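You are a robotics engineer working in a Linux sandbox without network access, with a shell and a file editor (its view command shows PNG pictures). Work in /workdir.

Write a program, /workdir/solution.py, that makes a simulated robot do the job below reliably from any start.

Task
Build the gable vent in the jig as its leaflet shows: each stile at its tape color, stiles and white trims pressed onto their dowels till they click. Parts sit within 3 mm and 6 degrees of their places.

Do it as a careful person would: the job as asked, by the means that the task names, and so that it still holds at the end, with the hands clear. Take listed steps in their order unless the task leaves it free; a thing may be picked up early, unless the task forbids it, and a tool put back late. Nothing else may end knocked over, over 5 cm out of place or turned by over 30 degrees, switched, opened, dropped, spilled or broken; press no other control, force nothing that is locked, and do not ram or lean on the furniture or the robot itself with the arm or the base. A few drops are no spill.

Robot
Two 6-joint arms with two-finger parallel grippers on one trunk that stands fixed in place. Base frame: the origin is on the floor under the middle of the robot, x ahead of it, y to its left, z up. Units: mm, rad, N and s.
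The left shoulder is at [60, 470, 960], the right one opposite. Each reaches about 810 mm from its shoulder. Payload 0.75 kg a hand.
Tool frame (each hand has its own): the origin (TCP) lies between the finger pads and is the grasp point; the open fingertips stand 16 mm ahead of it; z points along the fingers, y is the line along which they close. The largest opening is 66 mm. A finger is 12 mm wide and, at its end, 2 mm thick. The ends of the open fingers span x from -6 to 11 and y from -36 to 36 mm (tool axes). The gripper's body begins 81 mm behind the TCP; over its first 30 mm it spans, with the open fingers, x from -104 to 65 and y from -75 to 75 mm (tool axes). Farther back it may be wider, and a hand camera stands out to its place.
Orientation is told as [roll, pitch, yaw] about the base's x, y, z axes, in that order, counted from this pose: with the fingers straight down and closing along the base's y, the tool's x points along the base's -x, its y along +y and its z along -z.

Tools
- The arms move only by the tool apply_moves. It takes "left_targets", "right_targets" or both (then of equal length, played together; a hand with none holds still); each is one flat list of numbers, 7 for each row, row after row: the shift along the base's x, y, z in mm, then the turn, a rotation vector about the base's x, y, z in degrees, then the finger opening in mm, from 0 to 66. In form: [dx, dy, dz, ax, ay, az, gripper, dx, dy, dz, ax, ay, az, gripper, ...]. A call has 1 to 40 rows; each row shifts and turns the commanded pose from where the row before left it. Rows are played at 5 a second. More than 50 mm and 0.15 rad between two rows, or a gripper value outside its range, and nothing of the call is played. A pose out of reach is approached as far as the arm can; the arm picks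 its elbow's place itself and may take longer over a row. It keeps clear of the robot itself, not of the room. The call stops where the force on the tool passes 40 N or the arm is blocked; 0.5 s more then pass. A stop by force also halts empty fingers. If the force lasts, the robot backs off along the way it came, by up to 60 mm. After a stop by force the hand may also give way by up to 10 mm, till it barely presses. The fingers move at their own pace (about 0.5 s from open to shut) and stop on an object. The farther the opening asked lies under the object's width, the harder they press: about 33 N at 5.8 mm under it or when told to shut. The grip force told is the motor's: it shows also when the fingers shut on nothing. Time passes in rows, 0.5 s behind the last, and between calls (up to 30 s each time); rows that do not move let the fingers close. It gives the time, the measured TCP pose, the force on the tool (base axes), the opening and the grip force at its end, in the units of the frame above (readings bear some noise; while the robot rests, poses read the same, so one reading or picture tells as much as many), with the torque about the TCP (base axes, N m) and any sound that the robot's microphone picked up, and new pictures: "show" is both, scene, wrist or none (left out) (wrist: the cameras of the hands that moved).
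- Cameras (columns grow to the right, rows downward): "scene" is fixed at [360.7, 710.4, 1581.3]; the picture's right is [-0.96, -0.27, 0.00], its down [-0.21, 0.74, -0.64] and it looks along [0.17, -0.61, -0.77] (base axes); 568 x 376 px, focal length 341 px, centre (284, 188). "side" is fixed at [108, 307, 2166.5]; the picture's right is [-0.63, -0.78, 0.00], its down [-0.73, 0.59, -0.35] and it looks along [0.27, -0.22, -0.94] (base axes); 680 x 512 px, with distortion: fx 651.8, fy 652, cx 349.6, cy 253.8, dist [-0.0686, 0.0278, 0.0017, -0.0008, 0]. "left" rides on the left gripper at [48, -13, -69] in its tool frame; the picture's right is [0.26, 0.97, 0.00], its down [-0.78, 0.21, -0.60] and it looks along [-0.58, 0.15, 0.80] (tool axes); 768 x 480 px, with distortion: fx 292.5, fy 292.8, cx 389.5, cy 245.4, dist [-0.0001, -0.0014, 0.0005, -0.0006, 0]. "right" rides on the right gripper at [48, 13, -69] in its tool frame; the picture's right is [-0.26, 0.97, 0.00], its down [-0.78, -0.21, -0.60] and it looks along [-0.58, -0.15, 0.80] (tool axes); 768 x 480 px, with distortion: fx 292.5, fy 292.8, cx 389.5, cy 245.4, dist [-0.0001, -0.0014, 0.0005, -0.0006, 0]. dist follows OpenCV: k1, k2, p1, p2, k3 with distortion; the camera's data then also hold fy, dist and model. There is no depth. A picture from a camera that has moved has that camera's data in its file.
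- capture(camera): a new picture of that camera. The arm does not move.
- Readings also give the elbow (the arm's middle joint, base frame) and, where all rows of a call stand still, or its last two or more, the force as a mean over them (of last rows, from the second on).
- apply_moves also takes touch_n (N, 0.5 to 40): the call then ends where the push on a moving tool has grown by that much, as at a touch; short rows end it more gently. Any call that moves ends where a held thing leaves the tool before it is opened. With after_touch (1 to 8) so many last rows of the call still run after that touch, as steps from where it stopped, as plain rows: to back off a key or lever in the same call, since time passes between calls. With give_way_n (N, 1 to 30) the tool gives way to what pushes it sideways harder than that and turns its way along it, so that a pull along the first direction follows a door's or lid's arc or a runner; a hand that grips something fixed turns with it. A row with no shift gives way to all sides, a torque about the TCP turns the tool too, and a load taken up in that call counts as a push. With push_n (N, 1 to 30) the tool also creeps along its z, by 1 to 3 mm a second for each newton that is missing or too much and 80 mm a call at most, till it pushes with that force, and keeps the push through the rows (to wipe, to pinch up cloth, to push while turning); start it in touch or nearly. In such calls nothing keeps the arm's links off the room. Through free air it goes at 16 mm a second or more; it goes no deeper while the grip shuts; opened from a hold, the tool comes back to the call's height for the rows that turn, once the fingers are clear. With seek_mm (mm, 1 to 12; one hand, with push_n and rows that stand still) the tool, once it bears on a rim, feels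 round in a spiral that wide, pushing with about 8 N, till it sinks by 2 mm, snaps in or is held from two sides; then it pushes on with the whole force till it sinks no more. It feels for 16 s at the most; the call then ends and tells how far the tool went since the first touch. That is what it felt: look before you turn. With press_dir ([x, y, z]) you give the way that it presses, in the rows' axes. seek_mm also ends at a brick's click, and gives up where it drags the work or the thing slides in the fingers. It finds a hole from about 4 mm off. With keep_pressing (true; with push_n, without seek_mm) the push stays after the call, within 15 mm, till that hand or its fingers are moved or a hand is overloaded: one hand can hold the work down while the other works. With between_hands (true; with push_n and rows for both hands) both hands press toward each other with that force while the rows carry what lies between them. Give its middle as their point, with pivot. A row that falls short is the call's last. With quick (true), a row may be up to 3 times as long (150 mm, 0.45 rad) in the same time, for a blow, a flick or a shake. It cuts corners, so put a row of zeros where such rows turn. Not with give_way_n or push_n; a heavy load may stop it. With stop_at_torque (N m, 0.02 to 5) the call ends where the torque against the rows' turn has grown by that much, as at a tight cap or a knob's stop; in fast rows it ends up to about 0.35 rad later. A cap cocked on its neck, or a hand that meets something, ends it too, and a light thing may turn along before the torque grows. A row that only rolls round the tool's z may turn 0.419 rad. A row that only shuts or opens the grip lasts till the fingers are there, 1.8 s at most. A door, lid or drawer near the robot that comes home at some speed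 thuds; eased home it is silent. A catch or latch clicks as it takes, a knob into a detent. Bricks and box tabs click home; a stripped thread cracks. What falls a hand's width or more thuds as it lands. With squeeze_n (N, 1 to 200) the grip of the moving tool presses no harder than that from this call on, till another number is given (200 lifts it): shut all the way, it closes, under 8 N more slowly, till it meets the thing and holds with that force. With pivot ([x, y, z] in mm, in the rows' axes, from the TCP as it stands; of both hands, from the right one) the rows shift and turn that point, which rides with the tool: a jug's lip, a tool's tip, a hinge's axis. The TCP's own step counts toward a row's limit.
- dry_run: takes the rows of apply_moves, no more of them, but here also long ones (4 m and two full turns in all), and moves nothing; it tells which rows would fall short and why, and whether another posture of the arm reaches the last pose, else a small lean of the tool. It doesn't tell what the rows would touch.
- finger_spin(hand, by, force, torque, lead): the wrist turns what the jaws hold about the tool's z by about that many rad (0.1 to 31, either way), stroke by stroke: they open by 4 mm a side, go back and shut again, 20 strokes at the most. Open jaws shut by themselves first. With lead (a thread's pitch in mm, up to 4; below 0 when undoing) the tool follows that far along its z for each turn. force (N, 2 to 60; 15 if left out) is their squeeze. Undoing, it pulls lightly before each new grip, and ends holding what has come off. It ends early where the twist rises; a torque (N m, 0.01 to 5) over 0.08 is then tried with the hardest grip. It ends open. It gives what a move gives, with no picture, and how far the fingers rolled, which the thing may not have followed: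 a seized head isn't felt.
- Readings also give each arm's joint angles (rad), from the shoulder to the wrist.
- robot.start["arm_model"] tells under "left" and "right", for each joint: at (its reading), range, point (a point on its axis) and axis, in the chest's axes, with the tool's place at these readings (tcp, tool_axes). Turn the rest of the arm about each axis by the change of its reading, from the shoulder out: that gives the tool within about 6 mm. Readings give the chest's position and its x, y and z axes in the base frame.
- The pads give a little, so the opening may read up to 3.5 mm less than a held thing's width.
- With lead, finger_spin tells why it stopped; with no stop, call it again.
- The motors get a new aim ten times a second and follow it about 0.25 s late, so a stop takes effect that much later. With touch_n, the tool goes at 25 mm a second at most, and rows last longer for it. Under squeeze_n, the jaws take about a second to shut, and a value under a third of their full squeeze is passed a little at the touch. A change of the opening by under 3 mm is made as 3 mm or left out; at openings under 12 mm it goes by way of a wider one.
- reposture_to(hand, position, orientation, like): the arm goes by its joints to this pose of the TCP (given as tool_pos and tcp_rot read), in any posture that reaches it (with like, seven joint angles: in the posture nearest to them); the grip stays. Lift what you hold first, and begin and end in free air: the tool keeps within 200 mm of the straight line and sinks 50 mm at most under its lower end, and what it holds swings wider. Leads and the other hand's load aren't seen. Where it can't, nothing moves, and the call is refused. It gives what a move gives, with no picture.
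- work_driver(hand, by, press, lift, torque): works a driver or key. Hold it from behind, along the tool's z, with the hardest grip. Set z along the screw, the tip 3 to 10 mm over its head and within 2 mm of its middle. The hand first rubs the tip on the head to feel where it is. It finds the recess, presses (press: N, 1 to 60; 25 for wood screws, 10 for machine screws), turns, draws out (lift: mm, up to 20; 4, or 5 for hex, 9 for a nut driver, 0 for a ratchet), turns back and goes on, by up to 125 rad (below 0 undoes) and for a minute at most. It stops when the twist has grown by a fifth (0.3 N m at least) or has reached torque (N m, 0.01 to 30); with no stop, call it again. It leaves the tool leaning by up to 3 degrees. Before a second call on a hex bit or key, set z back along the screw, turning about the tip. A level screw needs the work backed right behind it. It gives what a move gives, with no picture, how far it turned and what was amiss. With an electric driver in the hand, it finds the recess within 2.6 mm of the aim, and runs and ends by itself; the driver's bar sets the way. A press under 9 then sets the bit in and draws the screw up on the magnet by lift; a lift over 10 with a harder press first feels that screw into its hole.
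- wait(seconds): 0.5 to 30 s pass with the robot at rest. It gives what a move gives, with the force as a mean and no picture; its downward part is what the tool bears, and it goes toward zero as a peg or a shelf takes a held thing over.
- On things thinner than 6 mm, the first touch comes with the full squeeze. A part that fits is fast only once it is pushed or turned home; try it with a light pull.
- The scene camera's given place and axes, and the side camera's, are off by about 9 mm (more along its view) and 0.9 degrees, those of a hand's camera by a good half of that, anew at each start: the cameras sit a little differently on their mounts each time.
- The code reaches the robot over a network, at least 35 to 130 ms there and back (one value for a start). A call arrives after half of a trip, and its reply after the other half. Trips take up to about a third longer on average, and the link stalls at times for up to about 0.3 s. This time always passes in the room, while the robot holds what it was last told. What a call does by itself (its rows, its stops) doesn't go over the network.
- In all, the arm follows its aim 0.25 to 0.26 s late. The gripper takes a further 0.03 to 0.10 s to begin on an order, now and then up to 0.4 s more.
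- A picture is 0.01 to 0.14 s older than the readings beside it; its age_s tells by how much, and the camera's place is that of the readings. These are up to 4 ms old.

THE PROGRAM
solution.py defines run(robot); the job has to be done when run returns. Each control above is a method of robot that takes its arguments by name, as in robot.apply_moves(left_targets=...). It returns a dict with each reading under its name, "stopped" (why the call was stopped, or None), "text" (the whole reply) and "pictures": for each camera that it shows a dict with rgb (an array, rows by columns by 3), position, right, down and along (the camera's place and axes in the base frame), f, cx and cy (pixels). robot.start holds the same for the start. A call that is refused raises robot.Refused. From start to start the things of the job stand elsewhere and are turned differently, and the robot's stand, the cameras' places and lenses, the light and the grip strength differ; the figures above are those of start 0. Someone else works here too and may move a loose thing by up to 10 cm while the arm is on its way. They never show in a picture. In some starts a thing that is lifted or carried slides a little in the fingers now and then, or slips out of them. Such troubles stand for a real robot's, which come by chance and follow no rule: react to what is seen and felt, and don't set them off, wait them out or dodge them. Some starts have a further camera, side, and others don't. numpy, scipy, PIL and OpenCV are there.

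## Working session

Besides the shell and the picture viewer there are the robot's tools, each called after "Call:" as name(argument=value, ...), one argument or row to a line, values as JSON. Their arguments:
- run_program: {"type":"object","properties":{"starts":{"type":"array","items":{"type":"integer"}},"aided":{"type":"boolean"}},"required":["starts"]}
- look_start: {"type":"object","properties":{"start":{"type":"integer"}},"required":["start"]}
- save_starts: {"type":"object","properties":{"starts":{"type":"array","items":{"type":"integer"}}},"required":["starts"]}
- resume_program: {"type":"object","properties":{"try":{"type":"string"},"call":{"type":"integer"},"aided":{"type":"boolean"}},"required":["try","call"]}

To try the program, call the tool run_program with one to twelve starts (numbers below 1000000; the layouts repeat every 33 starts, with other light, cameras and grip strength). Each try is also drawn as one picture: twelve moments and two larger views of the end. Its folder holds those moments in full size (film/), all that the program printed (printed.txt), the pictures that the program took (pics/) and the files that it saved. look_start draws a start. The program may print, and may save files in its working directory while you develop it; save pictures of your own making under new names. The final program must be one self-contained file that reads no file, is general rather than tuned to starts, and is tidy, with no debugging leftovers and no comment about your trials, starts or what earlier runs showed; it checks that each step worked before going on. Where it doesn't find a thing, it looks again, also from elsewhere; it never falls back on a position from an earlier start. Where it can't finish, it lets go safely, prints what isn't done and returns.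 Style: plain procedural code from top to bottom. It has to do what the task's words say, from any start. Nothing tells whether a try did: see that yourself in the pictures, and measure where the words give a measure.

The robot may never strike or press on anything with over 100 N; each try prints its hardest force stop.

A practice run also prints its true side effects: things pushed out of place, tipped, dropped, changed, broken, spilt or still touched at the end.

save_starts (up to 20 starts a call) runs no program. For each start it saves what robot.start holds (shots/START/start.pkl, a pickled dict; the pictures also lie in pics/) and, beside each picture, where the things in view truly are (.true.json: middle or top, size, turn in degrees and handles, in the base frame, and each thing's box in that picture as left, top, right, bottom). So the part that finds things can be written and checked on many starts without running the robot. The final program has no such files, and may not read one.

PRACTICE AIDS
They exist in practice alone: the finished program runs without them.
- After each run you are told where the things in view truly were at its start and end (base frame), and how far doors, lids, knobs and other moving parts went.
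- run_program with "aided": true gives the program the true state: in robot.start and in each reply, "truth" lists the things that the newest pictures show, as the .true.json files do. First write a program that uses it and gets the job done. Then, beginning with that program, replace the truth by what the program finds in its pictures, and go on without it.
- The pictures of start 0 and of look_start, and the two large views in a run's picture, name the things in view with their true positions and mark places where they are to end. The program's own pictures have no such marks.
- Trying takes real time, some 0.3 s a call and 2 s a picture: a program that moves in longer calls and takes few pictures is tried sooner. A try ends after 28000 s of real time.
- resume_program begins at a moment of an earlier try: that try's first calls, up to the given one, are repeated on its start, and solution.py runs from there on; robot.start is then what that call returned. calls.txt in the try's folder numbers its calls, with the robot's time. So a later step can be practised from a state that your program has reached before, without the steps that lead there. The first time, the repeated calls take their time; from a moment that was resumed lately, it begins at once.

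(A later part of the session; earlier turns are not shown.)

```bash
cd /workdir && cat dev/p5_move.py
```

```text
# ---------------------------------------------------------------- keeping clear

def finger_corners(opening, side, back=-81.0, grow=0.0):
    return np.array([(x * (5 + 0.22 * (FINGER_TIP - z) + grow), side * (opening / 2 + y), z + (z > 0) * grow)
                     for z in (FINGER_TIP, back) for x in (-1, 1)
                     for y in (-grow, 2.1 + 0.366 * (FINGER_TIP - z) + grow)])


def finger_balls(opening):
    """Points (x, y, z, radius) that outline the two fingers."""
    balls = []
    for z in (16, 9, 2, -6, -15, -26, -38, -52, -67):
        half, thick = 5 + 0.22 * (FINGER_TIP - z), 2.1 + 0.366 * (FINGER_TIP - z)
        r = thick / 2
        for x in (-max(half - r, 0.4 * half), max(half - r, 0.4 * half)):
            balls += [(x, side * (opening / 2 + r), z - (z > 15) * r, r) for side in (-1, 1)]
    return np.array(balls)


BODY_BALLS = np.array([(0, y, -103, 27) for y in (-56, -28, 0, 28, 56)]
                      + [(x, 0, z, 28) for x in (-82, -45) for z in (-104, -130)]
                      + [(50, 0, -76, 25), (42, 0, -108, 25), (0, 0, -140, 38), (0, 0, -175, 40)], float)


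def part_balls(shape):
    size = shape.hi - shape.lo
    r = size.min() / 2
    spots = [np.linspace(lo + r, hi - r, int(np.ceil((hi - lo - 2 * r) / max(1.5 * r, 14))) + 1)
             for lo, hi in zip(shape.lo, shape.hi)]
    points = np.stack(np.meshgrid(*spots), -1).reshape(-1, 3)
    return np.column_stack([points, np.full(len(points), 1.15 * r)])


def placed_balls(T, balls):
    centres = balls[:, :3] @ np.swapaxes(T[..., :3, :3], -1, -2) + T[..., None, :3, 3]
    return np.concatenate([centres, np.broadcast_to(balls[:, 3:], centres.shape[:-1] + (1,))], -1)


def hand_balls(opening, held=None, hold=None):
    balls = [finger_balls(opening), BODY_BALLS]
    if held is not None:
        balls.append(placed_balls(hold, part_balls(held.shape)))
    return np.vstack(balls)


def arm_balls(arm, q, hand):
    """Balls over the hand (given in tool axes) and the arm's links, for joint readings q."""
    elbow, wrist, T = chain(arm, q + arm.offsets)
    links = [wrist + t * (elbow - wrist) for t in (0, 0.25, 0.5, 0.75, 1)] + [0.75 * elbow + 0.25 * arm.shoulder]
    links = carry(arm.base, np.stack(links, -2))
    links = np.concatenate([links, np.full(links.shape[:-1] + (1,), 48.0)], -1)
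    return np.concatenate([placed_balls(arm.base @ T, hand), links], -2)


def boxes_of(bodies):
    """The bodies' bounding boxes, ready for box_clearance."""
    rows = [(b.T[:3, :3], carry(b.T, (lo + hi) / 2), (hi - lo) / 2) for b in bodies for lo, hi in b.shape.boxes]
    return Bag(axes=np.hstack([R for R, _, _ in rows]), middle=np.concatenate([c @ R for R, c, _ in rows]),
               half=np.concatenate([h for _, _, h in rows]))


def box_clearance(balls, boxes):
    d = np.abs(balls[..., :3].astype(np.float32) @ boxes.axes.astype(np.float32) - boxes.middle.astype(np.float32))
    d = (d - boxes.half.astype(np.float32)).reshape(d.shape[:-1] + (-1, 3))
    deepest = np.maximum(np.maximum(d[..., 0], d[..., 1]), d[..., 2])
    d = np.maximum(d, 0) ** 2
    d = np.sqrt(d[..., 0] + d[..., 1] + d[..., 2]) + np.minimum(deepest, 0)
    return (d.min(-1) - balls[..., 3]).min(-1)


def ball_clearance(balls, others):
    d2 = (balls[..., :3] ** 2).sum(-1)[..., None] + (others[:, :3] ** 2).sum(-1) - 2 * balls[..., :3] @ others[:, :3].T
    return ((np.sqrt(np.maximum(d2, 0)) - others[:, 3]).min(-1) - balls[..., 3]).min(-1)


def other_arm(world, arm):
    return world.arms[1] if arm is world.arms[0] else world.arms[0]


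def standing(world, but=()):
    """All that stands or lies about, apart from what the hands hold."""
    skip = {id(b) for b in but} | {id(arm.held) for arm in world.arms}
    return [b for b in world.fixtures + world.parts if id(b) not in skip]


def room_clearance(world, balls, but=()):
    return np.minimum(box_clearance(balls, boxes_of(standing(world, but))), (balls[..., 2] - balls[..., 3]).min(-1) - TABLE_Z)


def own_balls(arm, q=None):
    return arm_balls(arm, arm.q if q is None else q, hand_balls(max(arm.opening, arm.grip), arm.held, arm.hold))


def clearance(world, arm, q):
    """Room (mm) round an arm and its load at joint readings q, from the other arm too."""
    balls, other = own_balls(arm, q), other_arm(world, arm)
    taken = own_balls(other, np.array([other.q] + other.claims)).reshape(-1, 4)
    return np.minimum(room_clearance(world, balls), ball_clearance(balls, taken))


def may_swivel(kind, width):
    """Whether the grip is on a dowel round which the part would swing if it were tilted."""
    return ("stile" in kind) & (width < 7)


def table_edge(world):
    return world.frame.T[0, 3] - 125


def route(world, arm, goal, margin=25.0, tilt=22.0):
    """Corners of a way in joint space that keeps clear of everything, and a load over the table; or None."""
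    ends = np.array([arm.q, goal])
    end_room, end_tools = clearance(world, arm, ends), tool_at(arm, ends)
    keep_level = arm.held is not None and may_swivel(arm.held.kind, arm.width)

    def clear(a, b):
        q = np.linspace(a, b, int(np.abs((b - a) * LEVERS).sum() / 25) + 2)
        tools = tool_at(arm, q)
        if keep_level and (tools @ arm.hold)[:, 2, 2].min() < np.cos(np.radians(tilt)):
            return False
        if arm.held is not None and margin > 20:
            x = (np.concatenate([end_tools, tools]) @ arm.hold)[:, 0, 3]
            if x.min() < min(x[0] - 10, x[1] - 10, table_edge(world) + 10):
                return False
        away = np.linalg.norm(tools[:, None, :3, 3] - end_tools[:, :3, 3], axis=2)
        need = np.minimum(margin, (end_room - 3 + 0.15 * away).min(1))
        return all((clearance(world, arm, q[k::4]) >= need[k::4]).all() for k in range(min(4, len(q))))

    if clear(*ends):
        return [goal]
    sides = []
    for end in ends:
        T = tool_at(arm, end)
        moved = [shift(0, 0, up) @ T @ shift(0, 0, -back) for up, back in ((50, 0), (0, 70), (50, 70), (120, 60), (60, 160))]
        sides.append([end] + [q for q in joints_for(arm, np.array(moved)) if leeway(q) > 0 and clear(end, q)])
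    pairs = sorted(((i + j, i, j) for i in range(len(sides[0])) for j in range(len(sides[1]))))[1:]
    for _, i, j in pairs:
        if clear(sides[0][i], sides[1][j]):
            return [sides[0][i]] * (i > 0) + [sides[1][j]] * (j > 0) + [goal]
    for size in np.linspace(0.2, 1.0, 120):
        i, j = (int(world.dice.integers(len(s))) for s in sides)
        via = ends[0] + world.dice.random(6) * (ends[1] - ends[0]) + size * world.dice.normal([0, -0.4, 0.1, 0, 0, 0], 0.4)
        if keep_level:
            midway = between(*end_tools, [world.dice.uniform(0.3, 0.7)])[0]
            via = joints_for(arm, shift(size * world.dice.normal((0, 0, 80), 50)) @ midway)
        if leeway(via) > 0 and clear(sides[0][i], via) and clear(via, sides[1][j]):
            return [sides[0][i]] * (i > 0) + [via] + [sides[1][j]] * (j > 0) + [goal]
    return None


# ---------------------------------------------------------------- moving
# A joint stands off its command by its sag and, against its way of moving, by the play that friction gives it.

PLAY = np.array([4.0, 10.0, 6.5, 1.5, 1.0, 3.0]) / 1000


class Setback(Exception):
    """A step did not go as planned."""


def note_reply(world, reply):
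    for arm in world.arms:
        take_readings(arm, reply)
        if arm.held is not None:
            arm.held.T = tool_at(arm) @ arm.hold


def send(world, arm, aims, **options):
    """Plays commanded poses, one a row. Gives the reason if the robot stopped early."""
    rows, last = [], arm.aim
    for T in aims:
        step = np.r_[T[:3, 3] - last[:3, 3], np.degrees(rotvec(T @ inv(last)))]
        n = int(max(np.linalg.norm(step[:3]) / 48, np.linalg.norm(step[3:]) / 8.3)) + 1
        rows += [np.r_[step / n, arm.grip]] * n
        last = T
    for first in range(0, len(rows), 40):
        targets = {arm.side + "_targets": np.concatenate(rows[first:first + 40]).tolist()}
        reply = world.robot.apply_moves(**targets, **options)
        note_reply(world, reply)
        world.snaps += sum(line.count("snap") + line.count("click") for line in reply["text"].splitlines() if line.startswith("heard"))
        if reply["stopped"]:
            arm.aim, arm.unsure = arm.read.copy(), True
            return reply["stopped"]
        if "out of reach" in reply["text"]:
            guess_command(arm)
            return "out of reach"
    arm.aim = last
    if "push_n" in options:
        guess_command(arm)
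    return None


def usual_sag(q):
    upper, fore = np.sin(q[..., 1] + 0.2), np.sin(q[..., 1] + q[..., 2])
    none = np.zeros_like(upper)
    return -np.stack([none, 7 * upper + 11 * fore, 14 * fore, none, none, none], -1) / 1000


def follow(world, arm, path, learn=0.5):
    """Takes the joints through these readings, one a row, allowing for sag and play."""
    start, way, last, aims = arm.q, arm.way, arm.q, []
    for q in path:
        way, last = np.where(np.abs(q - last) * LEVERS > 0.1, np.sign(q - last), way), q
        aims.append(q + usual_sag(q) + arm.sag + way * PLAY)
    aims = np.array(aims)
    aims[:, 2] = np.maximum(aims[:, 2], 0.25)
    stopped = send(world, arm, chain(arm, aims)[2])
    world.log.append((arm.side, start, path[-1], arm.q, solve(arm, arm.aim), way, arm.force, stopped))  #dev
    for hand in world.arms:
        if hand.held is not None and hand.opening < min(hand.width, np.min(hand.held.shape.hi - hand.held.shape.lo)) - 4.2:
            part, hand.held = hand.held, None
            part.astray = True
            raise Setback("the %s has slipped out of the %s hand" % (part.kind, hand.side))
    if stopped:
        raise Setback(stopped)
    arm.way = way
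    arm.sag = np.clip(arm.sag + learn * (path[-1] - arm.q), -0.02, 0.02)


def eased(n):
    t = np.arange(1, n + 1) / n
    return 0.5 * t + 0.5 * t * t * (3 - 2 * t)


def swing(world, arm, goal):
    """Moves to joint readings on a straight line in joint space."""
    if arm.unsure:
        take_command(world, arm)
    poses = tool_at(arm, np.linspace(arm.q, goal, 9))
    far, turn = np.sum([gap(a, b) for a, b in zip(poses, poses[1:])], 0)
    pace = 1.0 if arm.held is None else 0.7
    n = int(max(far / 36, turn / 6.2) / pace) + 1
    follow(world, arm, arm.q + eased(n)[:, None] * (goal - arm.q))
    arm.unsure |= gap(tool_at(arm), poses[-1])[0] > 9 or np.abs(arm.q - goal).max() > 0.035


def travel(world, arm, T):
    """Takes the tool to a pose in free air, round whatever is in the way."""
    goal = joints_for(arm, T)
    if leeway(goal) < -0.03:
        raise Setback("out of reach")
    make_room(world, arm, [T])
    corners = route(world, arm, goal)
    if corners is None:
        park(world, other_arm(world, arm))
        corners = route(world, arm, goal) or route(world, arm, goal, 10.0, 40.0) or route(world, arm, goal, 10.0, 180.0)
    if corners is None:
        raise Setback("no free way")
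    for q in corners:
        swing(world, arm, q)


def park(world, arm):
    """Draws an arm back to its own side."""
    outward = 1 if arm.side == "left" else -1
    rest = np.array([-0.25 * outward, -0.25, 1.85, 0, 1.5, 0])
    for q in route(world, arm, rest) or route(world, arm, rest, 10.0) or []:
        swing(world, arm, q)


def between(A, B, t):
    step = np.r_[B[:3, 3] - A[:3, 3], rotvec(B @ inv(A))]
    return np.array([nudged(A, k * step, A[:3, 3]) for k in t])


def glide(world, arm, *poses, pace=12.0, learn=0.5):
    """Moves the tool on straight lines through these poses, by so many mm a row."""
    corners, lines = [tool_at(arm), *poses], []
    for A, B in zip(corners, corners[1:]):
        far, turn = gap(A, B)
        lines.append(between(A, B, eased(int(max(far, 3 * turn) / pace) + 1)))
    path = joints_for(arm, np.concatenate(lines))
    if np.abs(np.diff(np.vstack([arm.q, path]), axis=0)).max() > 0.6:
        raise Setback("the wrist would have to turn over")
    follow(world, arm, path, learn)


def tool_miss(arm, T):
    """How far the fingers, or the ends of what they hold, are from where they would be with the tool at T."""
    spots = np.array([(-15.0, 0, 0), (15, 0, 16)])
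    if arm.held is not None:
        spots = carry(arm.hold, [arm.held.shape.lo * (0.7, 0, 0), arm.held.shape.hi * (0.7, 0, 0)])
    return np.linalg.norm(carry(tool_at(arm), spots) - carry(T, spots), axis=1).max()


def settle(world, arm, T, within=0.9, tries=6):
    """Corrects the joints till the tool stands at T. Gives what is left of the miss."""
    goal = joints_for(arm, T)
    for _ in range(tries):
        if tool_miss(arm, T) < within:
            break
        follow(world, arm, [goal], learn=0.5)
    return tool_miss(arm, T)


def hover(world, arm, T, within=1.2, pace=8.0):
    """Glides to a pose in free air and makes sure that the tool has got there."""
    for _ in range(2):
        if arm.unsure:
            take_command(world, arm)
        glide(world, arm, T, pace=pace)
        if settle(world, arm, T, within, 4) < within + 3.5:
            return
        arm.unsure = True
    raise Setback("the %s hand does not get to its place" % arm.side)


def set_grip(world, arm, opening, **options):
    arm.grip = float(np.clip(opening, 0, WIDE_OPEN))
    send(world, arm, [arm.aim] * 3, **options)


def guess_command(arm):
    arm.aim = chain(arm, arm.q + usual_sag(arm.q) + arm.sag)[2]
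    arm.unsure = True


def take_command(world, arm):
    """Makes the commanded pose a known one that leaves the arm where it is."""
    arm.sag = np.zeros(6)
    guess_command(arm)
    angles = Rotation.from_matrix(arm.aim[:3, :3] @ np.diag([-1.0, 1.0, -1.0])).as_euler("xyz")
    try:
        note_reply(world, world.robot.reposture_to(hand=arm.side, position=arm.aim[:3, 3].tolist(),
                                                   orientation=angles.tolist(), like=list(arm.joints)))
    except world.robot.Refused:
        print("      reposture refused")  #dev
        return
    arm.unsure = False


def make_room(world, arm, tools):
    """Draws the other arm back if it is in the way of these tool poses."""
    other = other_arm(world, arm)
    if other.held is None and ball_clearance(own_balls(arm, joints_for(arm, np.array(tools))), own_balls(other)).min() < 25:
        park(world, other)
```

```bash
cd /workdir && cat dev/p6_look.py
```

```text
# ---------------------------------------------------------------- looking with the hands' cameras

def blank_out(view, points):
    """Marks what a convex thing with these corners covers as unusable in the view."""
    local = carry(inv(view.T), points)
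    near, far = local[local[:, 2] < 8], local[local[:, 2] >= 8]
    if len(far):
        t = (far[:, None, 2:] - 8) / (far[:, None, 2:] - near[None, :, 2:])
        local = np.vstack([far, (far[:, None] + t * (near[None] - far[:, None])).reshape(-1, 3)])
        pixels = local[:, :2] / local[:, 2:] * (view.fx, view.fy) + (view.cx, view.cy)
        cv2.fillConvexPoly(view.free, cv2.convexHull(np.clip(pixels, -9000, 9000).astype(np.int32)), 0.0)


def mask_arms(world, view):
    view.free[:] = 1
    view.free[:4] = view.free[-4:] = view.free[:, :4] = view.free[:, -4:] = 0
    tool = view.T @ inv(view.arm.mount)
    for side in (-1, 1):
        blank_out(view, carry(tool, finger_corners(view.opening, side, -50.0, 1.5)))
        blank_out(view, carry(tool, box(-30, 30, side * (view.opening / 2 + 2), side * (view.opening / 2 + 42), -85, -48)))
    other = other_arm(world, view.arm)
    for side in (-1, 1):
        blank_out(view, carry(tool_at(other), finger_corners(other.opening, side, grow=2.0)))
    for ball in arm_balls(other, other.q, BODY_BALLS):
        blank_out(view, ball[:3] + 1.1 * ball[3] * BALL_CORNERS)


BALL_CORNERS = unit([(x, y, z) for x in (-1, 0, 1) for y in (-1, 0, 1) for z in (-1, 0, 1) if x or y or z])


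def take_view(world, arm):
    view = make_view(world.robot.capture(camera=arm.side)["pictures"][arm.side])
    view.arm, view.q, view.opening, view.T = arm, arm.q, arm.opening, tool_at(arm) @ arm.mount
    mask_arms(world, view)
    return view


def camera_towards(arm, eyes, target, rolls, above=20.0):
    """Tool poses with the camera at the eyes, seeing the target so many degrees above the picture's middle."""
    along = unit(target - eyes)
    down = unit(EX - along * along[..., :1])
    T = np.zeros(eyes.shape[:-1] + (4, 4))
    T[..., :3, :3] = np.stack([np.cross(down, along), down, along], -1) @ turns(2, np.radians(rolls))
    T[..., :3, 3], T[..., 3, 3] = eyes, 1
    return T @ spin(EX, -above) @ inv(arm.mount)


def imagined_view(world, arm, q):
    view = Bag(**arm.lens, arm=arm, opening=arm.grip, T=tool_at(arm, q) @ arm.mount)
    view.free = np.ones((view.h, view.w), np.float32)
    mask_arms(world, view)
    return view


def insight(world, view, body, centre):
    """How much a view would tell about a body's pose, as an information matrix."""
    e = visible_edges(view, body, [b for b in world.fixtures + world.parts if b.solid], 8.0)
    if len(e.at) < 4:
        return np.zeros((6, 6))
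    draw_edges(e)
    rates = edge_rates(e, centre)
    return rates.T @ (rates * (e.weight * np.where(e.outline, 0.25, 0.08))[:, None])


def doubt_left(information, body):
    """The rms error (mm) at the ends of a body that this information leaves."""
    spread = np.linalg.inv(information + np.diag([0.1] * 3 + [800.0] * 3))
    reach = cross_matrix(0.6 * body.shape.hi[0] * body.T[:3, 0])
    return np.sqrt(np.trace(spread[:3, :3] + reach @ spread[3:, 3:] @ reach.T + 200 * spread[3:, 3:]))


def view_points(world, arm, target, distances, tilts=(5, 75), count=900):
    """Joint readings with room round the arm from which its camera sees the target."""
    tilt, bearing = np.radians(world.dice.uniform(*tilts, count)), world.dice.uniform(0, 2 * np.pi, count)
    eyes = target + world.dice.uniform(*distances, (count, 1)) * np.column_stack(
        [np.sin(tilt) * np.cos(bearing), np.sin(tilt) * np.sin(bearing), np.cos(tilt)])
    q = joints_for(arm, camera_towards(arm, eyes, target, world.dice.uniform(-180, 180, count)))
    q = q[(leeway(q) > 0.04) & (np.abs(q[:, 3]) < 1.9) & (q[:, 4] > 0.35)]
    return q[clearance(world, arm, q) > 28] if len(q) else q


def go_and_look(world, arm, body, earlier=(), against=None, distances=(130, 300)):
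    """Takes a picture from where it tells most about a body's pose, beyond what earlier views tell."""
    centre = middle_of(body)
    known = sum((insight(world, v, body, centre) for v in earlier), np.zeros((6, 6)))
    options = []
    for q in [arm.q] + list(view_points(world, arm, centre, distances)[:40]):
        view = imagined_view(world, arm, q)
        information = insight(world, view, body, centre)
        if against is not None:
            anchor = sum(insight(world, view, b, centre) for b in against) + np.diag([0.4] * 3 + [2e4] * 3)
            information = information - information @ np.linalg.solve(information + anchor, information)
        options.append((doubt_left(known + information, body) * (1 + 0.03 * np.abs(q - arm.q).max()), len(options), q))
    for _, index, q in sorted(options)[:6]:
        corners = route(world, arm, q) if index else []
        if corners is not None:
            for corner in corners:
                swing(world, arm, corner)
            break
    return take_view(world, arm)


def finger_shape():
    shape = build_shape([(finger_corners(WIDE_OPEN, side, -12.0), DARK) for side in (-1, 1)])
    keep = np.r_[np.flatnonzero(shape.at[:, 2] > -11.9), np.repeat(np.flatnonzero(shape.at[:, 2] > 15.9), 3)]
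    for field in ("at", "along", "n1", "n2", "stuff", "bevel"):
        setattr(shape, field, getattr(shape, field)[keep])
    return shape


def measure_fingers(arm, views):
    """Finds the open fingertips in the hand's own pictures, which ties the camera to the tool."""
    views = [Bag(**{**vars(v), "T": np.eye(4), "free": np.ones_like(v.free)}) for v in views]
    best = None
    for depth in (-7, 0, 7):
        fingers = Bag(shape=finger_shape(), T=inv(arm.mount))
        prior = tie(fingers, (5, 0.5))
        fingers.T = shift(0, 0, depth) @ fingers.T
        result = fit(views, [fingers], [prior], (14, 10, 6, 3, 1.5, 1))
        if support(result)[0] > 0.6 and (best is None or result.total > best):
            best, arm.fingers_seen = result.total, inv(fingers.T)


def sight_frame(world, view, doubt=(10, 5)):
    """Measures a view's pose against the frame. Gives whether that worked."""
    start = view.T
    widths = (12, 8, 5, 3, 1.5, 1, 0.6, 0.6)
    result = fit([view], [world.frame], [tie(view, doubt, about=(0, 0, 85))], widths, [b for b in standing(world, [world.frame]) if b.solid])
    share, count = support(result)
    world.note("sight", view, result, share, count, result.strain)  #dev
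    if share < 0.55 or count < 120 or result.strain > 40:
        view.T = start
        return False
    note_sight(world, view, result)
    return True


FINE = (1.8, 1.2, 0.8, 0.5)
COARSE = (6, 4, 2.5, 1.5, 0.8, 0.5)


def view_tie(view):
    return tie(view, (1.4, 0.3), about=(0, 0, 85))


def built(world, but=None):
    return [world.frame] + [p for p in world.parts if p.placed and p is not but]


def fit_from(world, part, starts, views, prior, anchors=(), enough=0.75):
    """Fits a part from several first guesses and keeps the best. Gives the share of its edges found.

    With anchors, the views are corrected by what they show of those; without, the first view is taken as it is."""
    told, best = [v.T for v in views], None
    dump_fit(world, part, starts, views, prior, anchors)  #dev
    others = [b for b in standing(world, [part, *anchors]) if b.solid]
    for start, widths in [(starts[0], FINE)] + [(start, COARSE) for start in starts]:
        part.T = start
        for view, T in zip(views, told):
            view.T = T
        ties = [tie(part, **prior)] + [view_tie(v) for v in views[not anchors:]]
        result = fit(views, [part, *anchors], ties, widths, others)
        share, count = support(result, part)
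        merit = share * min(1, count / 60) - result.strain / 400 - 0.03 * (start is not starts[0])
        if best is None or merit > best[0]:
            best = merit, part.T, [v.T for v in views]
            kept = result, share, count, result.strain  #dev
        if merit > enough:
            break
    part.T = best[1]
    for view, T in zip(views, best[2]):
        view.T = T
    for view in views:  #dev
        world.note("fit", view, kept[0], part.kind, view.arm.side, *support(kept[0], part, view), *kept[1:])  #dev
    return best[0]


def fresh_edges(view, known, material, blur=1.3):
    """The edge field of a view where it shows the material, less the edges that known things account for."""
    field = edge_field(view.feature, 0.03)
    drawn = np.zeros_like(field)
    for body in known:
        e = visible_edges(view, body, known, 2.0)
        if len(e.at):
            draw_edges(e)
            for (x, y), (nx, ny) in zip(e.pixel, e.normal):
                cv2.circle(drawn, (int(round(x)), int(round(y))), 3, (nx * nx - ny * ny, 2 * nx * ny), -1)
    near = cv2.dilate(np.ascontiguousarray(view.stuff[..., material]), np.ones((5, 5))) * view.free
    fresh = field * (near * (1 - ramp((unit(field) * drawn).sum(2), 0.85, 0.96)))[..., None]
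    return cv2.GaussianBlur(fresh, (0, 0), blur).astype(np.float32)


def edge_match(view, points, directions):
    """How much of a fresh edge the view shows at each point, running in that direction."""
    pixels, depth = project(view, view.T, points)
    t = unit(project(view, view.T, points + directions)[0] - pixels)
    found = sample(view.fresh, pixels)
    return (found[..., 0] * (t[..., 1] ** 2 - t[..., 0] ** 2) - 2 * found[..., 1] * t[..., 0] * t[..., 1]) * (depth > 40)


def outline_match(views, shape, poses):
    """How well the fresh edges of the views agree with the outline of a part at each of these poses."""
    outline = plain_shape(*(shape.hi - shape.lo), shape.material)
    at, along, n1, n2 = (a[::len(a) // 60] for a in (outline.at, outline.along, outline.n1, outline.n2))
    turn = np.swapaxes(poses[:, :3, :3], 1, 2)
    points, score = at @ turn + poses[:, None, :3, 3], 0.0
    for view in views:
        facing = [((n @ turn) * (view.T[:3, 3] - points)).sum(2) > 0 for n in (n1, n2)]
        score += (edge_match(view, points, along @ turn) * (1.0 * (facing[0] | facing[1]) - 0.4 * (facing[0] & facing[1]))).mean(1)
    return score * (points[..., 2].min(1) > TABLE_Z - 5)


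def likely_slips(world, arm, views):
    """The poses, of all that the held part could have slid or turned to between the pads, that best match the views."""
    part, tool = arm.held, tool_at(arm) @ shift(0, 0, 8)
    hold, grip = shift(0, 0, -8) @ arm.hold, carry(inv(arm.hold), (0, 0, 10))
    usual = np.array([14, 14, 0.4, 0.5 * (arm.width < 7)])
    slips = usual * world.dice.standard_t(3, (5000, 4))
    for view in views:
        view.sharp = fresh_edges(view, [b for b in standing(world) if b.solid], part.shape.material)
    for blur, keep in ((6.0, 150), (3.0, 40), (1.0, 3)):
        poses, turned = np.tile(np.eye(4), (2, len(slips), 1, 1))
        poses[:, :3, :3], poses[:, ::2, 3][:, :2] = turns(1, slips[:, 2]), slips[:, :2]
        turned[:, :3, :3] = turns(2, slips[:, 3])
        poses = tool @ poses @ hold @ shift(grip) @ turned @ shift(-grip)
        pads = placed_balls(np.linalg.inv(poses) @ tool, np.array([(0, 0, z, 0) for z in (7, 0, -8)], float))[..., :3]
        held = ((pads > part.shape.lo - 4) & (pads < part.shape.hi + 4 + DOWEL_H * (arm.width < 7))).all(2).any(1)
        for view in views:
            view.fresh = cv2.GaussianBlur(view.sharp, (0, 0), blur)
        order = np.argsort(-outline_match(views, part.shape, poses) * held * (np.abs(slips[:, 2]) < 1.5))
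        apart = np.abs((slips[order[:400], None] - slips[order[:400]]) * (1, 1, 60, 60)).max(2) > (8 if keep < 9 else 2)
        best = order[[k for k in range(len(apart)) if apart[k, :k].all()][:keep]]
        slips = np.repeat(slips[best], 20, 0) + blur / 30 * usual * (1, 1, 0.6, 0.6) * world.dice.normal(size=(20 * len(best), 4))
    return list(poses[best])


def see_held(world, arm, views, anchors=()):
    """Measures how the part sits in the hand."""
    part, tool, grasp = arm.held, tool_at(arm), inv(arm.hold)
    skew = 1.5 if arm.opening > 7 else 4.0
    prior = dict(sigma=(4, 2, 4, skew, 5, skew), about=grasp[:3, 3], axes=grasp[:3, :3])
    starts = [tool @ arm.hold] + likely_slips(world, arm, views)
    far, turn = gap(*starts[:2])
    print("      slip guess", err6(starts[1], starts[0]))  #dev
    if fit_from(world, part, starts, views, prior, anchors, 0.72 if far + turn < 8 else 0.93) < 0.42:
        part.T, arm.unseen = tool @ arm.hold, arm.unseen + 1
        raise Setback("the %s is not seen in the hand" % part.kind)
    print("      hold change", err6(part.T, tool @ arm.hold))  #dev
    arm.hold, arm.unseen = inv(tool) @ part.T, 0
```

```bash
cd /workdir && cat dev/p7_find.py
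```

```text
# ---------------------------------------------------------------- finding things

TABLE_AREA = (230.0, 900.0, -760.0, 760.0)
RACK_LOAD = ("slat",) * 5 + ("end board",) * 2


def edge_field(image, floor):
    """The edges of an image as doubled-angle vectors that level off at length 1."""
    gx, gy = (cv2.Sobel(image, cv2.CV_32F, *d, scale=0.125).reshape(image.shape[:2] + (-1,)) for d in ((1, 0), (0, 1)))
    a, b = (gx * gx - gy * gy).sum(2), 2 * (gx * gy).sum(2)
    return np.dstack([a, b]) / (np.hypot(a, b) + floor ** 2)[..., None]


def overhead(views, z, area, material, cell):
    """Edges and material on a level plane as seen from straight above, averaged over the views."""
    x, y = np.meshgrid(np.arange(area[0], area[1], cell), np.arange(area[2], area[3], cell))
    points = np.dstack([x, y, np.full_like(x, z)])
    total, weights = np.zeros(x.shape + (3,), np.float32), np.zeros(x.shape, np.float32)
    for view in views:
        pixels, depth = project(view, view.T, points)
        seen = cv2.erode(((sample(view.free, pixels) > 0.99) & (depth > 40)).astype(np.uint8), np.ones((3, 3)))
        steep = (view.T[2, 3] - z) / np.linalg.norm(points - view.T[:3, 3], axis=2)
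        weight = seen * ramp(steep, 0.3, 0.9) ** 2 * np.minimum(view.fx * cell / np.maximum(depth, 1), 1.5)
        if material == WOOD:
            stuff = sample(view.stuff[..., [WOOD, BLUE, GREEN]].sum(2).clip(0, 1), pixels)
            near = cv2.dilate(stuff, np.ones((3, 3)))
        else:
            near = sample(np.ascontiguousarray(view.stuff[..., WHITE]), pixels)
            light = sample(view.light, pixels)
            usual = cv2.GaussianBlur(light * near * seen, (0, 0), 45 / cell) / (cv2.GaussianBlur(near * seen, (0, 0), 45 / cell) + 1e-3)
            stuff = near * ramp(light - usual, 0.02, 0.25)
            near = cv2.dilate(stuff, np.ones((5, 5)))
        field = edge_field(sample(view.feature, pixels), 0.04) * near[..., None]
        total += np.dstack([field, stuff]) * weight[..., None]
        weights += weight
    return total / (weights + 0.05)[..., None]


def overhead_pattern(outlines, yaw, cell, blur):
    """What `overhead` should show for flat outlines turned by yaw, scaled to give about 1 for a full match."""
    turned = [o @ spin(EZ, yaw)[:2, :2].T / cell for o in outlines]
    half = np.ceil(np.abs(np.vstack(turned)).max(0)).astype(int) + 8
    mask = np.zeros((2 * half[1] + 1, 2 * half[0] + 1), np.uint8)
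    for o in turned:
        cv2.fillConvexPoly(mask, cv2.convexHull(((o + half) * 16).astype(np.int32)), 255, cv2.LINE_8, 4)
    mask = cv2.GaussianBlur(mask.astype(np.float32) / 255, (0, 0), 0.8)
    field = cv2.GaussianBlur(edge_field(mask, 0.2), (0, 0), blur)
    band = cv2.GaussianBlur(mask, (0, 0), blur) - cv2.GaussianBlur(mask, (0, 0), blur + 3)
    return np.dstack([field / np.linalg.norm(field, axis=2).sum(), band / np.abs(band).sum()]), half


def likely_moves(bodies, views, area, count, yaws=range(0, 180, 3), cell=2.5, blur=0.8):
    """Moves on the table that would bring these bodies, as one, to where the views show something like them."""
    centre = np.mean([middle_of(b)[:2] for b in bodies], 0)
    outlines = [carry(b.T, block)[:, :2] - centre for b in bodies for block in b.shape.blocks]
    z = np.mean([corners_of(b)[:, 2].max() for b in bodies])
    rim = np.linalg.norm(np.vstack(outlines), axis=1).max() + 10 * cell
    area = np.array(area) + rim * np.array([-1, 1, -1, 1])
    image = overhead(views, z, area, bodies[0].shape.material, cell)
    found = []
    for yaw in yaws:
        pattern, half = overhead_pattern(outlines, yaw, cell, blur)
        score = cv2.matchTemplate(image, pattern, cv2.TM_CCORR)
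        for row, column in np.argwhere((score == cv2.dilate(score, np.ones((9, 9)))) & (score > 0.15)):
            found.append((float(score[row, column]), area[0] + cell * (column + half[0]), area[2] + cell * (row + half[1]), yaw))
    best = []
    for score, x, y, yaw in sorted(found, reverse=True):
        if len(best) < count and all(np.hypot(x - b[1], y - b[2]) > 22 or abs((yaw - b[3] + 90) % 180 - 90) > 20 for b in best):
            best.append((score, x, y, yaw))
    return [(score, flat(x, y, 0, yaw) @ shift(-centre[0], -centre[1], 0)) for score, x, y, yaw in best]


def half_turn(bodies):
    centre = np.mean([middle_of(b) for b in bodies], 0)
    return shift(centre) @ spin(EZ, 180) @ shift(-centre)


def best_views(views, point, count=4):
    """The views that show a point from nearest."""
    rated = []
    for view in views:
        pixels, depth = project(view, view.T, point + 40 * np.vstack([np.eye(3)[:2], -np.eye(3)[:2], np.zeros(3)]))
        rated.append((sample(view.free, pixels[:, None])[:, 0] * (depth > 40)).mean() / np.linalg.norm(point - view.T[:3, 3]))
    return [views[i] for i in np.argsort(rated)[::-1][:count] if rated[i] > 0]


def stuff_share(result, body, stuff):
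    """Share of a body's edge points of one stuff that were found again."""
    hits = [e.hit[e.stuff == stuff] > 0.12 for e in result.edges if e.body is body]
    return np.concatenate(hits + [np.zeros(1)]).mean()


def face_share(views, body, others):
    """Share of a body's visible faces that the views show in its material."""
    shape, good = body.shape, []
    spots = shape.lo + (shape.hi - shape.lo) * (0.15 + 0.7 * np.array(
        [(x, y, z) for x in np.linspace(0, 1, 15) for y in (0, 0.5, 1) for z in (0, 0.5, 1)]))
    for view in views:
        points = carry(body.T, spots)
        for other in others:
            points = points[~hidden_by(other.shape.planes, carry(inv(other.T), view.T[:3, 3]), carry(inv(other.T), points))]
        if len(points):
            pixels, depth = project(view, view.T, points[:, None])
            stuff = sample(view.stuff[..., [WOOD, BLUE, GREEN] if shape.material == WOOD else [WHITE] * 3].max(2), pixels)
            good += list(stuff[(sample(view.free, pixels) > 0.99) & (depth > 15)] > 0.5)
    return np.mean(good) if good else 0.0


def hole_darkness(views, trim, z):
    """How much darker than their surroundings the places of a trim's holes look on its face at height z."""
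    x = 80.0 if trim.kind == "long trim" else 35.0
    ring = np.array([(np.cos(a), np.sin(a), 0) for a in np.arange(12) * np.pi / 6])
    spots = np.array([(side * x + dx, dy, z) for side in (-1, 1) for dx in (-3, 0, 3) for dy in (-2, 0, 2)])
    points, dips = carry(trim.T, spots[:, None] + np.vstack([1.2 * ring, 9 * ring])), []
    for view in views:
        facing = unit(carry(inv(trim.T), view.T[:3, 3]) - spots)[:, 2] * (1 if z else -1)
        pixels, depth = project(view, view.T, points)
        light = sample(view.light, pixels)
        seen = (facing > 0.3) & (sample(view.free, pixels).min(1) > 0.99) & (depth.min(1) > 20)
        dip = np.where(seen, np.percentile(light[:, 12:], 15, axis=1) - light[:, :12].mean(1), -np.inf)
        dips += [d for d in dip.reshape(2, -1).max(1) if np.isfinite(d)]
    return np.median(dips) if dips else 0.1


def is_upside_down(views, part):
    """Whether a trim's holes show on the face that was taken for its top."""
    if "trim" in part.kind: print("      holes", hole_darkness(views, part, part.shape.hi[2]), hole_darkness(views, part, 0))  #dev
    return "trim" in part.kind and hole_darkness(views, part, part.shape.hi[2]) > hole_darkness(views, part, 0)


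def on_table(kind, turn):
    """The pose of a part that is turned so and lies on the table with its middle over the origin."""
    T = turn @ shift(-(SHAPES[kind].lo + SHAPES[kind].hi) / 2)
    return shift(0, 0, TABLE_Z - corners_of(make_body(kind, T))[:, 2].min()) @ T


def resting_poses(kind):
    """The ways in which a part can lie on the table, the usual one first."""
    rolls = {"slat": (90,), "end board": (90, 0)}.get(kind, (0, 90, -90) if "stile" in kind else (0, 90))
    return [on_table(kind, spin(EX, roll)) for roll in rolls]


def overlap(a, b):
    """How deep (mm) the middle parts of two bodies reach into each other."""
    return -box_clearance(placed_balls(a.T, part_balls(a.shape)) * (1, 1, 1, 0.87), boxes_of([b]))


def rate_pose(world, part, views, doubt):
    """Fits a part from where it is supposed to be. Gives how well the views bear that out, or 0."""
    others, near = [b for b in standing(world) if b.solid], best_views(views, middle_of(part))
    if not near or any(overlap(part, b) > 7 for b in others if b.kind not in ("frame", "leaflet", "rack")):
        return 0.0
    result = fit(near, [part], [tie(part, doubt)], (10, 6, 3, 1.5), others)
    share, found = support(result)
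    tape = stuff_share(result, part, BLUE if part.kind == "blue stile" else GREEN) if "stile" in part.kind else 1.0
    hidden = "stile" in part.kind and not any(np.isin(e.stuff, (BLUE, GREEN)).any() for e in result.edges)
    faces = face_share(near, part, others)
    world.note("search", near[0], result, part.kind, middle_of(part), heading(part.T), share, found, tape, faces)  #dev
    return share + 0.3 * tape if share > 0.55 and found > 60 and (tape > 0.4 or hidden) and faces > 0.8 else 0.0


def search_part(world, kind, views, area, rests, count=3):
    """The best matches for a part of this kind that lies flat on the table, as (merit, pose)."""
    matches = []
    for rest in rests:
        part = make_body(kind, rest)
        for _, move in likely_moves([part], views, area, count + sum(p.shape.material == part.shape.material for p in world.parts) // 3):
            for T in [move @ rest] + [move @ half_turn([make_body(kind, rest)]) @ rest] * (kind in ("blue stile", "green stile", "end board")):
                part.T = T
                matches.append((rate_pose(world, part, views, (6, 2)), part.T))
    return sorted((m for m in matches if m[0] > 0), key=lambda m: -m[0])


def straight_edges(view):
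    """The rays to the two ends of the view's longest fresh straight edges."""
    grey = [np.clip(gain * view.feature[..., k] + 60 * k, 0, 255).astype(np.uint8) for k, gain in ((0, 85), (1, 110))]
    ends = np.vstack([np.zeros((1, 1, 4))] + [lines for lines in (cv2.createLineSegmentDetector().detect(g)[0] for g in grey) if lines is not None])
    ends = ends.reshape(-1, 2, 2)
    span = ends[:, 1] - ends[:, 0]
    strength = np.linalg.norm(sample(view.fresh, ends[:, :1] + np.linspace(0, 1, 12)[:, None] * span[:, None]), axis=2).mean(1)
    ends = ends[np.argsort(-strength * np.linalg.norm(span, axis=1))[:30]]
    return unit(np.dstack([(ends - (view.cx, view.cy)) / (view.fx, view.fy), np.ones((len(ends), 2))])) @ view.T[:3, :3].T


def edges_in_space(views, length, count):
    """Straight edges on which the views agree, as middles and directions."""
    rays, lines = [straight_edges(view) for view in views], []
    for i, j in ((i, j) for i in range(len(views)) for j in range(len(views)) if i != j):
        eye, normals = views[i].T[:3, 3], unit(np.cross(rays[j][:, 0], rays[j][:, 1]))
        reach = (normals @ (views[j].T[:3, 3] - eye)) / (rays[i] @ normals.T + 1e-9)
        lines.append((eye + reach[..., None] * rays[i][:, :, None]).transpose(0, 2, 1, 3).reshape(-1, 2, 3))
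    lines = np.concatenate(lines)
    size = np.linalg.norm(lines[:, 1] - lines[:, 0], axis=1)
    lines = lines[(lines[..., 2].min(1) > TABLE_Z - 4) & (lines[..., 2].max(1) < TABLE_Z + 170) & (size > 30) & (size < length + 15)][:30000]
    span = lines[:, 1:] - lines[:, :1]
    points = lines[:, :1] + np.linspace(0.05, 0.95, 10)[:, None] * span
    agreement = np.sort([edge_match(view, points, unit(span)).mean(1) for view in views], 0)[-3:].clip(0).prod(0)
    best = []
    for k in np.argsort(-agreement * np.linalg.norm(span[:, 0], axis=1))[:600]:
        if len(best) < count and all(np.linalg.norm(np.cross(lines[k] - middle, way), axis=1).max() > 4 for middle, way in best):
            best.append((lines[k].mean(0), unit(span[k, 0])))
    return best


def search_tumbled(world, kind, views):
    """The best matches for a part of this kind that may lie any way and on anything, as (merit, pose)."""
    shape = SHAPES[kind]
    size, centre = shape.hi - shape.lo, (shape.lo + shape.hi) / 2
    for view in views:
        view.fresh = fresh_edges(view, [b for b in standing(world) if b.solid], shape.material)
    lying = np.array([shift(x, 0, 0) @ spin(EX, roll) @ shift(0, side * size[1] / 2, 0) for roll in range(0, 360, 12)
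                      for side in (-1, 1) for x in np.linspace(-0.36, 0.36, 17) * size[0]])
    guesses = []
    for middle, way in edges_in_space(views, size[0], 24):
        across = unit(np.cross(EZ, way))
        poses = pose(np.column_stack([way, across, np.cross(way, across)]), middle) @ lying
        score = outline_match(views, shape, poses)
        guesses.append((score.max(), poses[np.argmax(score)]))
    matches, tried = [], []
    for score, T in sorted(guesses, key=lambda g: -g[0]):
        spots = np.sort(corners_of(make_body(kind, T)), 0)
        if len(tried) < 4 and all(np.abs(spots - other).max() > 6 for other in tried):
            tried.append(spots)
            print("      guess", round(score, 2), T[:3, 3], T[:3, 0], T[:3, 2])  #dev
            for axis in [None] + [EX] * (kind == "end board") + [EX, EY, EZ] * ("stile" in kind):
                part = make_body(kind, T if axis is None else T @ shift(centre) @ spin(axis, 180) @ shift(-centre))
                matches.append((rate_pose(world, part, views, (5, 5)), part.T))
    return sorted((m for m in matches if m[0] > 0), key=lambda m: -m[0])


def fit_rack(world, rack, load, views, widths=(10, 6, 3, 1.5)):
    """Fits the rack by the parts that stand in it. Gives the smallest and the mean share of their edges found."""
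    ties = [tie(rack, (8, 8, 1.5, 0.5, 0.5, 4))] + [tie(p, (2.5, 0.6, 0.5, 1, 0.3, 0.5), to=rack) for p in load]
    ties += [view_tie(v) for v in views[1:]]
    others = [rack] + [b for b in standing(world, load + [rack]) if b.solid]
    told = [v.T for v in views]
    result = fit(views, load, ties, widths, others)
    shares = [support(result, p)[0] for p in load]
    world.note("rack", views[0], result, rack.T[:3, 3], heading(rack.T), np.array(shares), result.total)  #dev
    for view, T in zip(views, told):
        view.T = T
    return np.array(shares)


def search_rack(world, rack, load, views, area):
    """Moves the rack and its load to where the views show them. Gives whether they were found."""
    group = load + [rack]
    start, best = [b.T for b in group], (0.0, [b.T for b in group])
    turn = half_turn(load)
    for _, move in likely_moves(load, views, area, 3):
        for way in (move, move @ turn):
            for body, T in zip(group, start):
                body.T = way @ T
            near = best_views(views, middle_of(rack))
            shares = fit_rack(world, rack, load, near) if near else np.zeros(1)
            if shares.min() > 0.4 and shares.min() + shares.mean() > best[0]:
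                best = shares.min() + shares.mean(), [b.T for b in group]
    for body, T in zip(group, best[1]):
        body.T = T
    return best[0] > 0


def search_leaflet(world, views):
    """The leaflet's pose: where its white border stands out most, behind the frame."""
    leaflet = make_body("leaflet")
    x, y, yaw = (a.ravel() for a in np.meshgrid(np.arange(120, 330, 10), np.arange(-300, 301, 10), np.arange(-120, -59, 4)))
    poses = np.tile(np.eye(4), (len(x), 1, 1))
    poses[:, :3, :3], poses[:, :3, 3] = turns(2, np.radians(yaw)), world.frame.T[:3, 3] + np.column_stack([x, y, 0 * x])
    rim = np.array([(u, v) for u in (-1, 1) for v in np.linspace(-0.9, 0.9, 7)] + [(u, v) for v in (-1, 1) for u in np.linspace(-0.9, 0.9, 7)])
    score = np.zeros(len(poses))
    for view in views:
        light = np.dstack([cv2.GaussianBlur(view.light, (0, 0), 2.5), view.stuff[..., WHITE], view.free])
        sides = []
        for grow in (-12, 12):
            up = 151 + rim[:, 1] * (151 + grow)
            spots = np.column_stack([rim[:, 0] * (210 + grow), 0.5 * up, 0.866 * up, 0 * up])
            pixels, depth = project(view, view.T, placed_balls(poses, spots)[..., :3])
            sides.append(sample(light, pixels) * (depth > 40)[..., None])
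        inner, outer = sides
        score += ((np.clip(inner[..., 0] - outer[..., 0], -0.25, 0.25) + 0.2 * (inner[..., 1] - 1))
                  * (np.minimum(inner[..., 2], outer[..., 2]) > 0.99)).sum(1)
    leaflet.T = poses[np.argmax(score)]
    near = best_views(views, middle_of(leaflet))
    result = fit(near, [leaflet], [tie(leaflet, (10, 10, 1, 1, 0.5, 4))], (14, 8, 5, 3, 2), [b for b in standing(world) if b.solid])
    world.note("leaflet", near[0], result, leaflet.T[:3, 3], heading(leaflet.T), score.max(), *support(result))  #dev
    return leaflet if support(result)[0] > 0.3 else None


# ---------------------------------------------------------------- getting to know the place

def look_from(world, arm, target, eye):
    """Takes a picture of the target from as near the wished place of the camera as the arm gets."""
    target = np.array(target, float)
    far = np.linalg.norm(eye - target)
    q = view_points(world, arm, target, (0.8 * far, 1.2 * far), (0, 60), 2500)
    miss = np.linalg.norm((tool_at(arm, q) @ arm.mount)[:, :3, 3] - eye, axis=1) + 12 * np.abs(q - arm.q).max(1)
    for goal in q[np.argsort(miss)[:5]]:
        corners = route(world, arm, goal)
        if corners is not None:
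            for corner in corners:
                swing(world, arm, corner)
            break
    return take_view(world, arm)


def spot_frame(world, view, area, yaws):
    """Looks for the frame in one view. Gives the pose that the frame seems to have in it, or None."""
    frame, best = make_body("frame", flat(0, 0, TABLE_Z, 0)), (0.0, None)
    told = view.T
    for _, move in likely_moves([frame], [view], area, 3, yaws, 4.0, 1.6):
        for yaw in (0, 180):
            frame.T, view.T = move @ flat(0, 0, TABLE_Z, yaw), told
            result = fit([view], [frame], [tie(view, (15, 4), about=carry(inv(told), frame.T[:3, 3]))], (20, 14, 8, 5, 3, 1.5, 1))
            share, count = support(result)
            tape = max(stuff_share(result, frame, BLUE), stuff_share(result, frame, GREEN))
            world.note("spot", view, result, frame.T[:3, 3], heading(frame.T), _, share, count, tape)  #dev
            if share > 0.55 and count > 150 and tape > 0.4 and result.total > best[0]:
                best = result.total, told @ inv(view.T) @ frame.T
    view.T = told
    return best[1]


def find_frame(world, arm):
    """Looks over the table till the frame shows."""
    side = 1 if arm.side == "left" else -1
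    for x, y, back in ((500, 30, 130), (500, 30 + 120 * side, 60), (560, 30 - 100 * side, 200), (420, 30, 100), (540, 280 * side, 120)):
        view = look_from(world, arm, (x, y, TABLE_Z), np.array([x - back, y + 130 * side, TABLE_Z + 370]))
        seen = spot_frame(world, view, (x - 220, x + 220, y - 300, y + 300), range(0, 180, 4))
        if seen is not None:
            world.frame.T = flat(seen[0, 3], seen[1, 3], TABLE_Z, heading(seen))
            return True
    return False


def learn_arm(world, arm, arms):
    """Measures an arm's errors from views of the frame in widely different postures."""
    centre = world.frame.T[:3, 3]
    options, chosen, views = view_points(world, arm, centre, (220, 340), (5, 48), 3000), [], []
    while len(views) < 6 and len(chosen) < 14:
        spread = np.linalg.norm((options[:, None] - np.array(chosen or [arm.q])) * (2, 2, 2, 1, 2, 1), axis=2).min(1)
        chosen.append(options[np.argmax(spread) if chosen else np.argmin(spread)])
        corners = route(world, arm, chosen[-1])
        if corners is None:
            continue
        for corner in corners:
            swing(world, arm, corner)
        view = take_view(world, arm)
        if len(views) < 2 or not sight_frame(world, view, (5, 2.5)):
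            yaw = int(heading(world.frame.T))
            seen = spot_frame(world, view, np.repeat(world.frame.T[:2, 3], 2) + (-80, 80, -80, 80), range(yaw - 16, yaw + 17, 4))
            if seen is None:
                continue
            view.T = world.frame.T @ inv(seen) @ view.T
            if not sight_frame(world, view, (5, 2.5)):
                continue
        views.append(view)
        calibrate(world, arms, move_frame=True)
    if len(views) < 4:
        raise Setback("the %s camera does not make out the frame" % arm.side)
    measure_fingers(arm, views[:4])
    calibrate(world, arms, move_frame=True)
    return views


def refresh(views):
    for view in views:
        view.T = tool_at(view.arm, view.q) @ view.arm.mount


def survey(world, arm, shuffle=0.0):
    """Pictures of an arm's side of the table."""
    side = 1 if arm.side == "left" else -1
    x, y = world.frame.T[:2, 3]
    near, far = y + side * 270, max(side * y + 400, 480) * side
    views = []
    for target, offset in (((x - 10, near), (-60, -110)), ((x + 70, near), (-30, 60)), ((x - 20, far), (-70, 110)),
                           ((x + 120, far), (-40, -40)), ((x + 40, (near + far) / 2), (-170, 0))):
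        target = np.r_[target + shuffle * world.dice.normal(0, 60, 2), TABLE_Z + 20]
        views.append(look_from(world, arm, target, target + (offset[0], side * offset[1], 310)))
    return views


def find_loose(world, kind, views, area, count=1, every_way=False):
    """Adds up to so many parts of a kind that the views show lying about. Gives them."""
    found = []
    for _, T in search_part(world, kind, views, area, resting_poses(kind)[:None if every_way else 1], count + 2):
        part = make_body(kind, T)
        if len(found) < count and all(overlap(part, other) < 7 for other in found):
            found.append(part)
    world.parts += found
    return found


def find_rack(world, views):
    rack = make_body("rack", flat(0, 0, TABLE_Z, 0))
    load = [make_body(kind, flat(0, 34 * k - 102, TABLE_Z + 6, 0)) for k, kind in enumerate(RACK_LOAD)]
    if search_rack(world, rack, load, views, TABLE_AREA):
        for part in load:
            part.rack = rack
        world.fixtures.append(rack)
        world.parts += load


def find_all(world, views):
    """Adds whatever is still missing from the picture of the table. Gives whether all is found now."""
    def missing(kind, count=1):
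        return count - sum(b.kind == kind for b in world.fixtures + world.parts)

    if missing("rack"):
        find_rack(world, views)
    if missing("leaflet"):
        world.fixtures += filter(None, [search_leaflet(world, views)])
    loose = (("blue stile", 1), ("green stile", 1), ("long trim", 2), ("short trim", 2))
    for kind, count in loose:
        for every_way in (False, True):
            if missing(kind, count):
                find_loose(world, kind, views, TABLE_AREA, missing(kind, count), every_way)
    return not any(missing(*each) for each in loose + (("rack", 1), ("leaflet", 1)))
```

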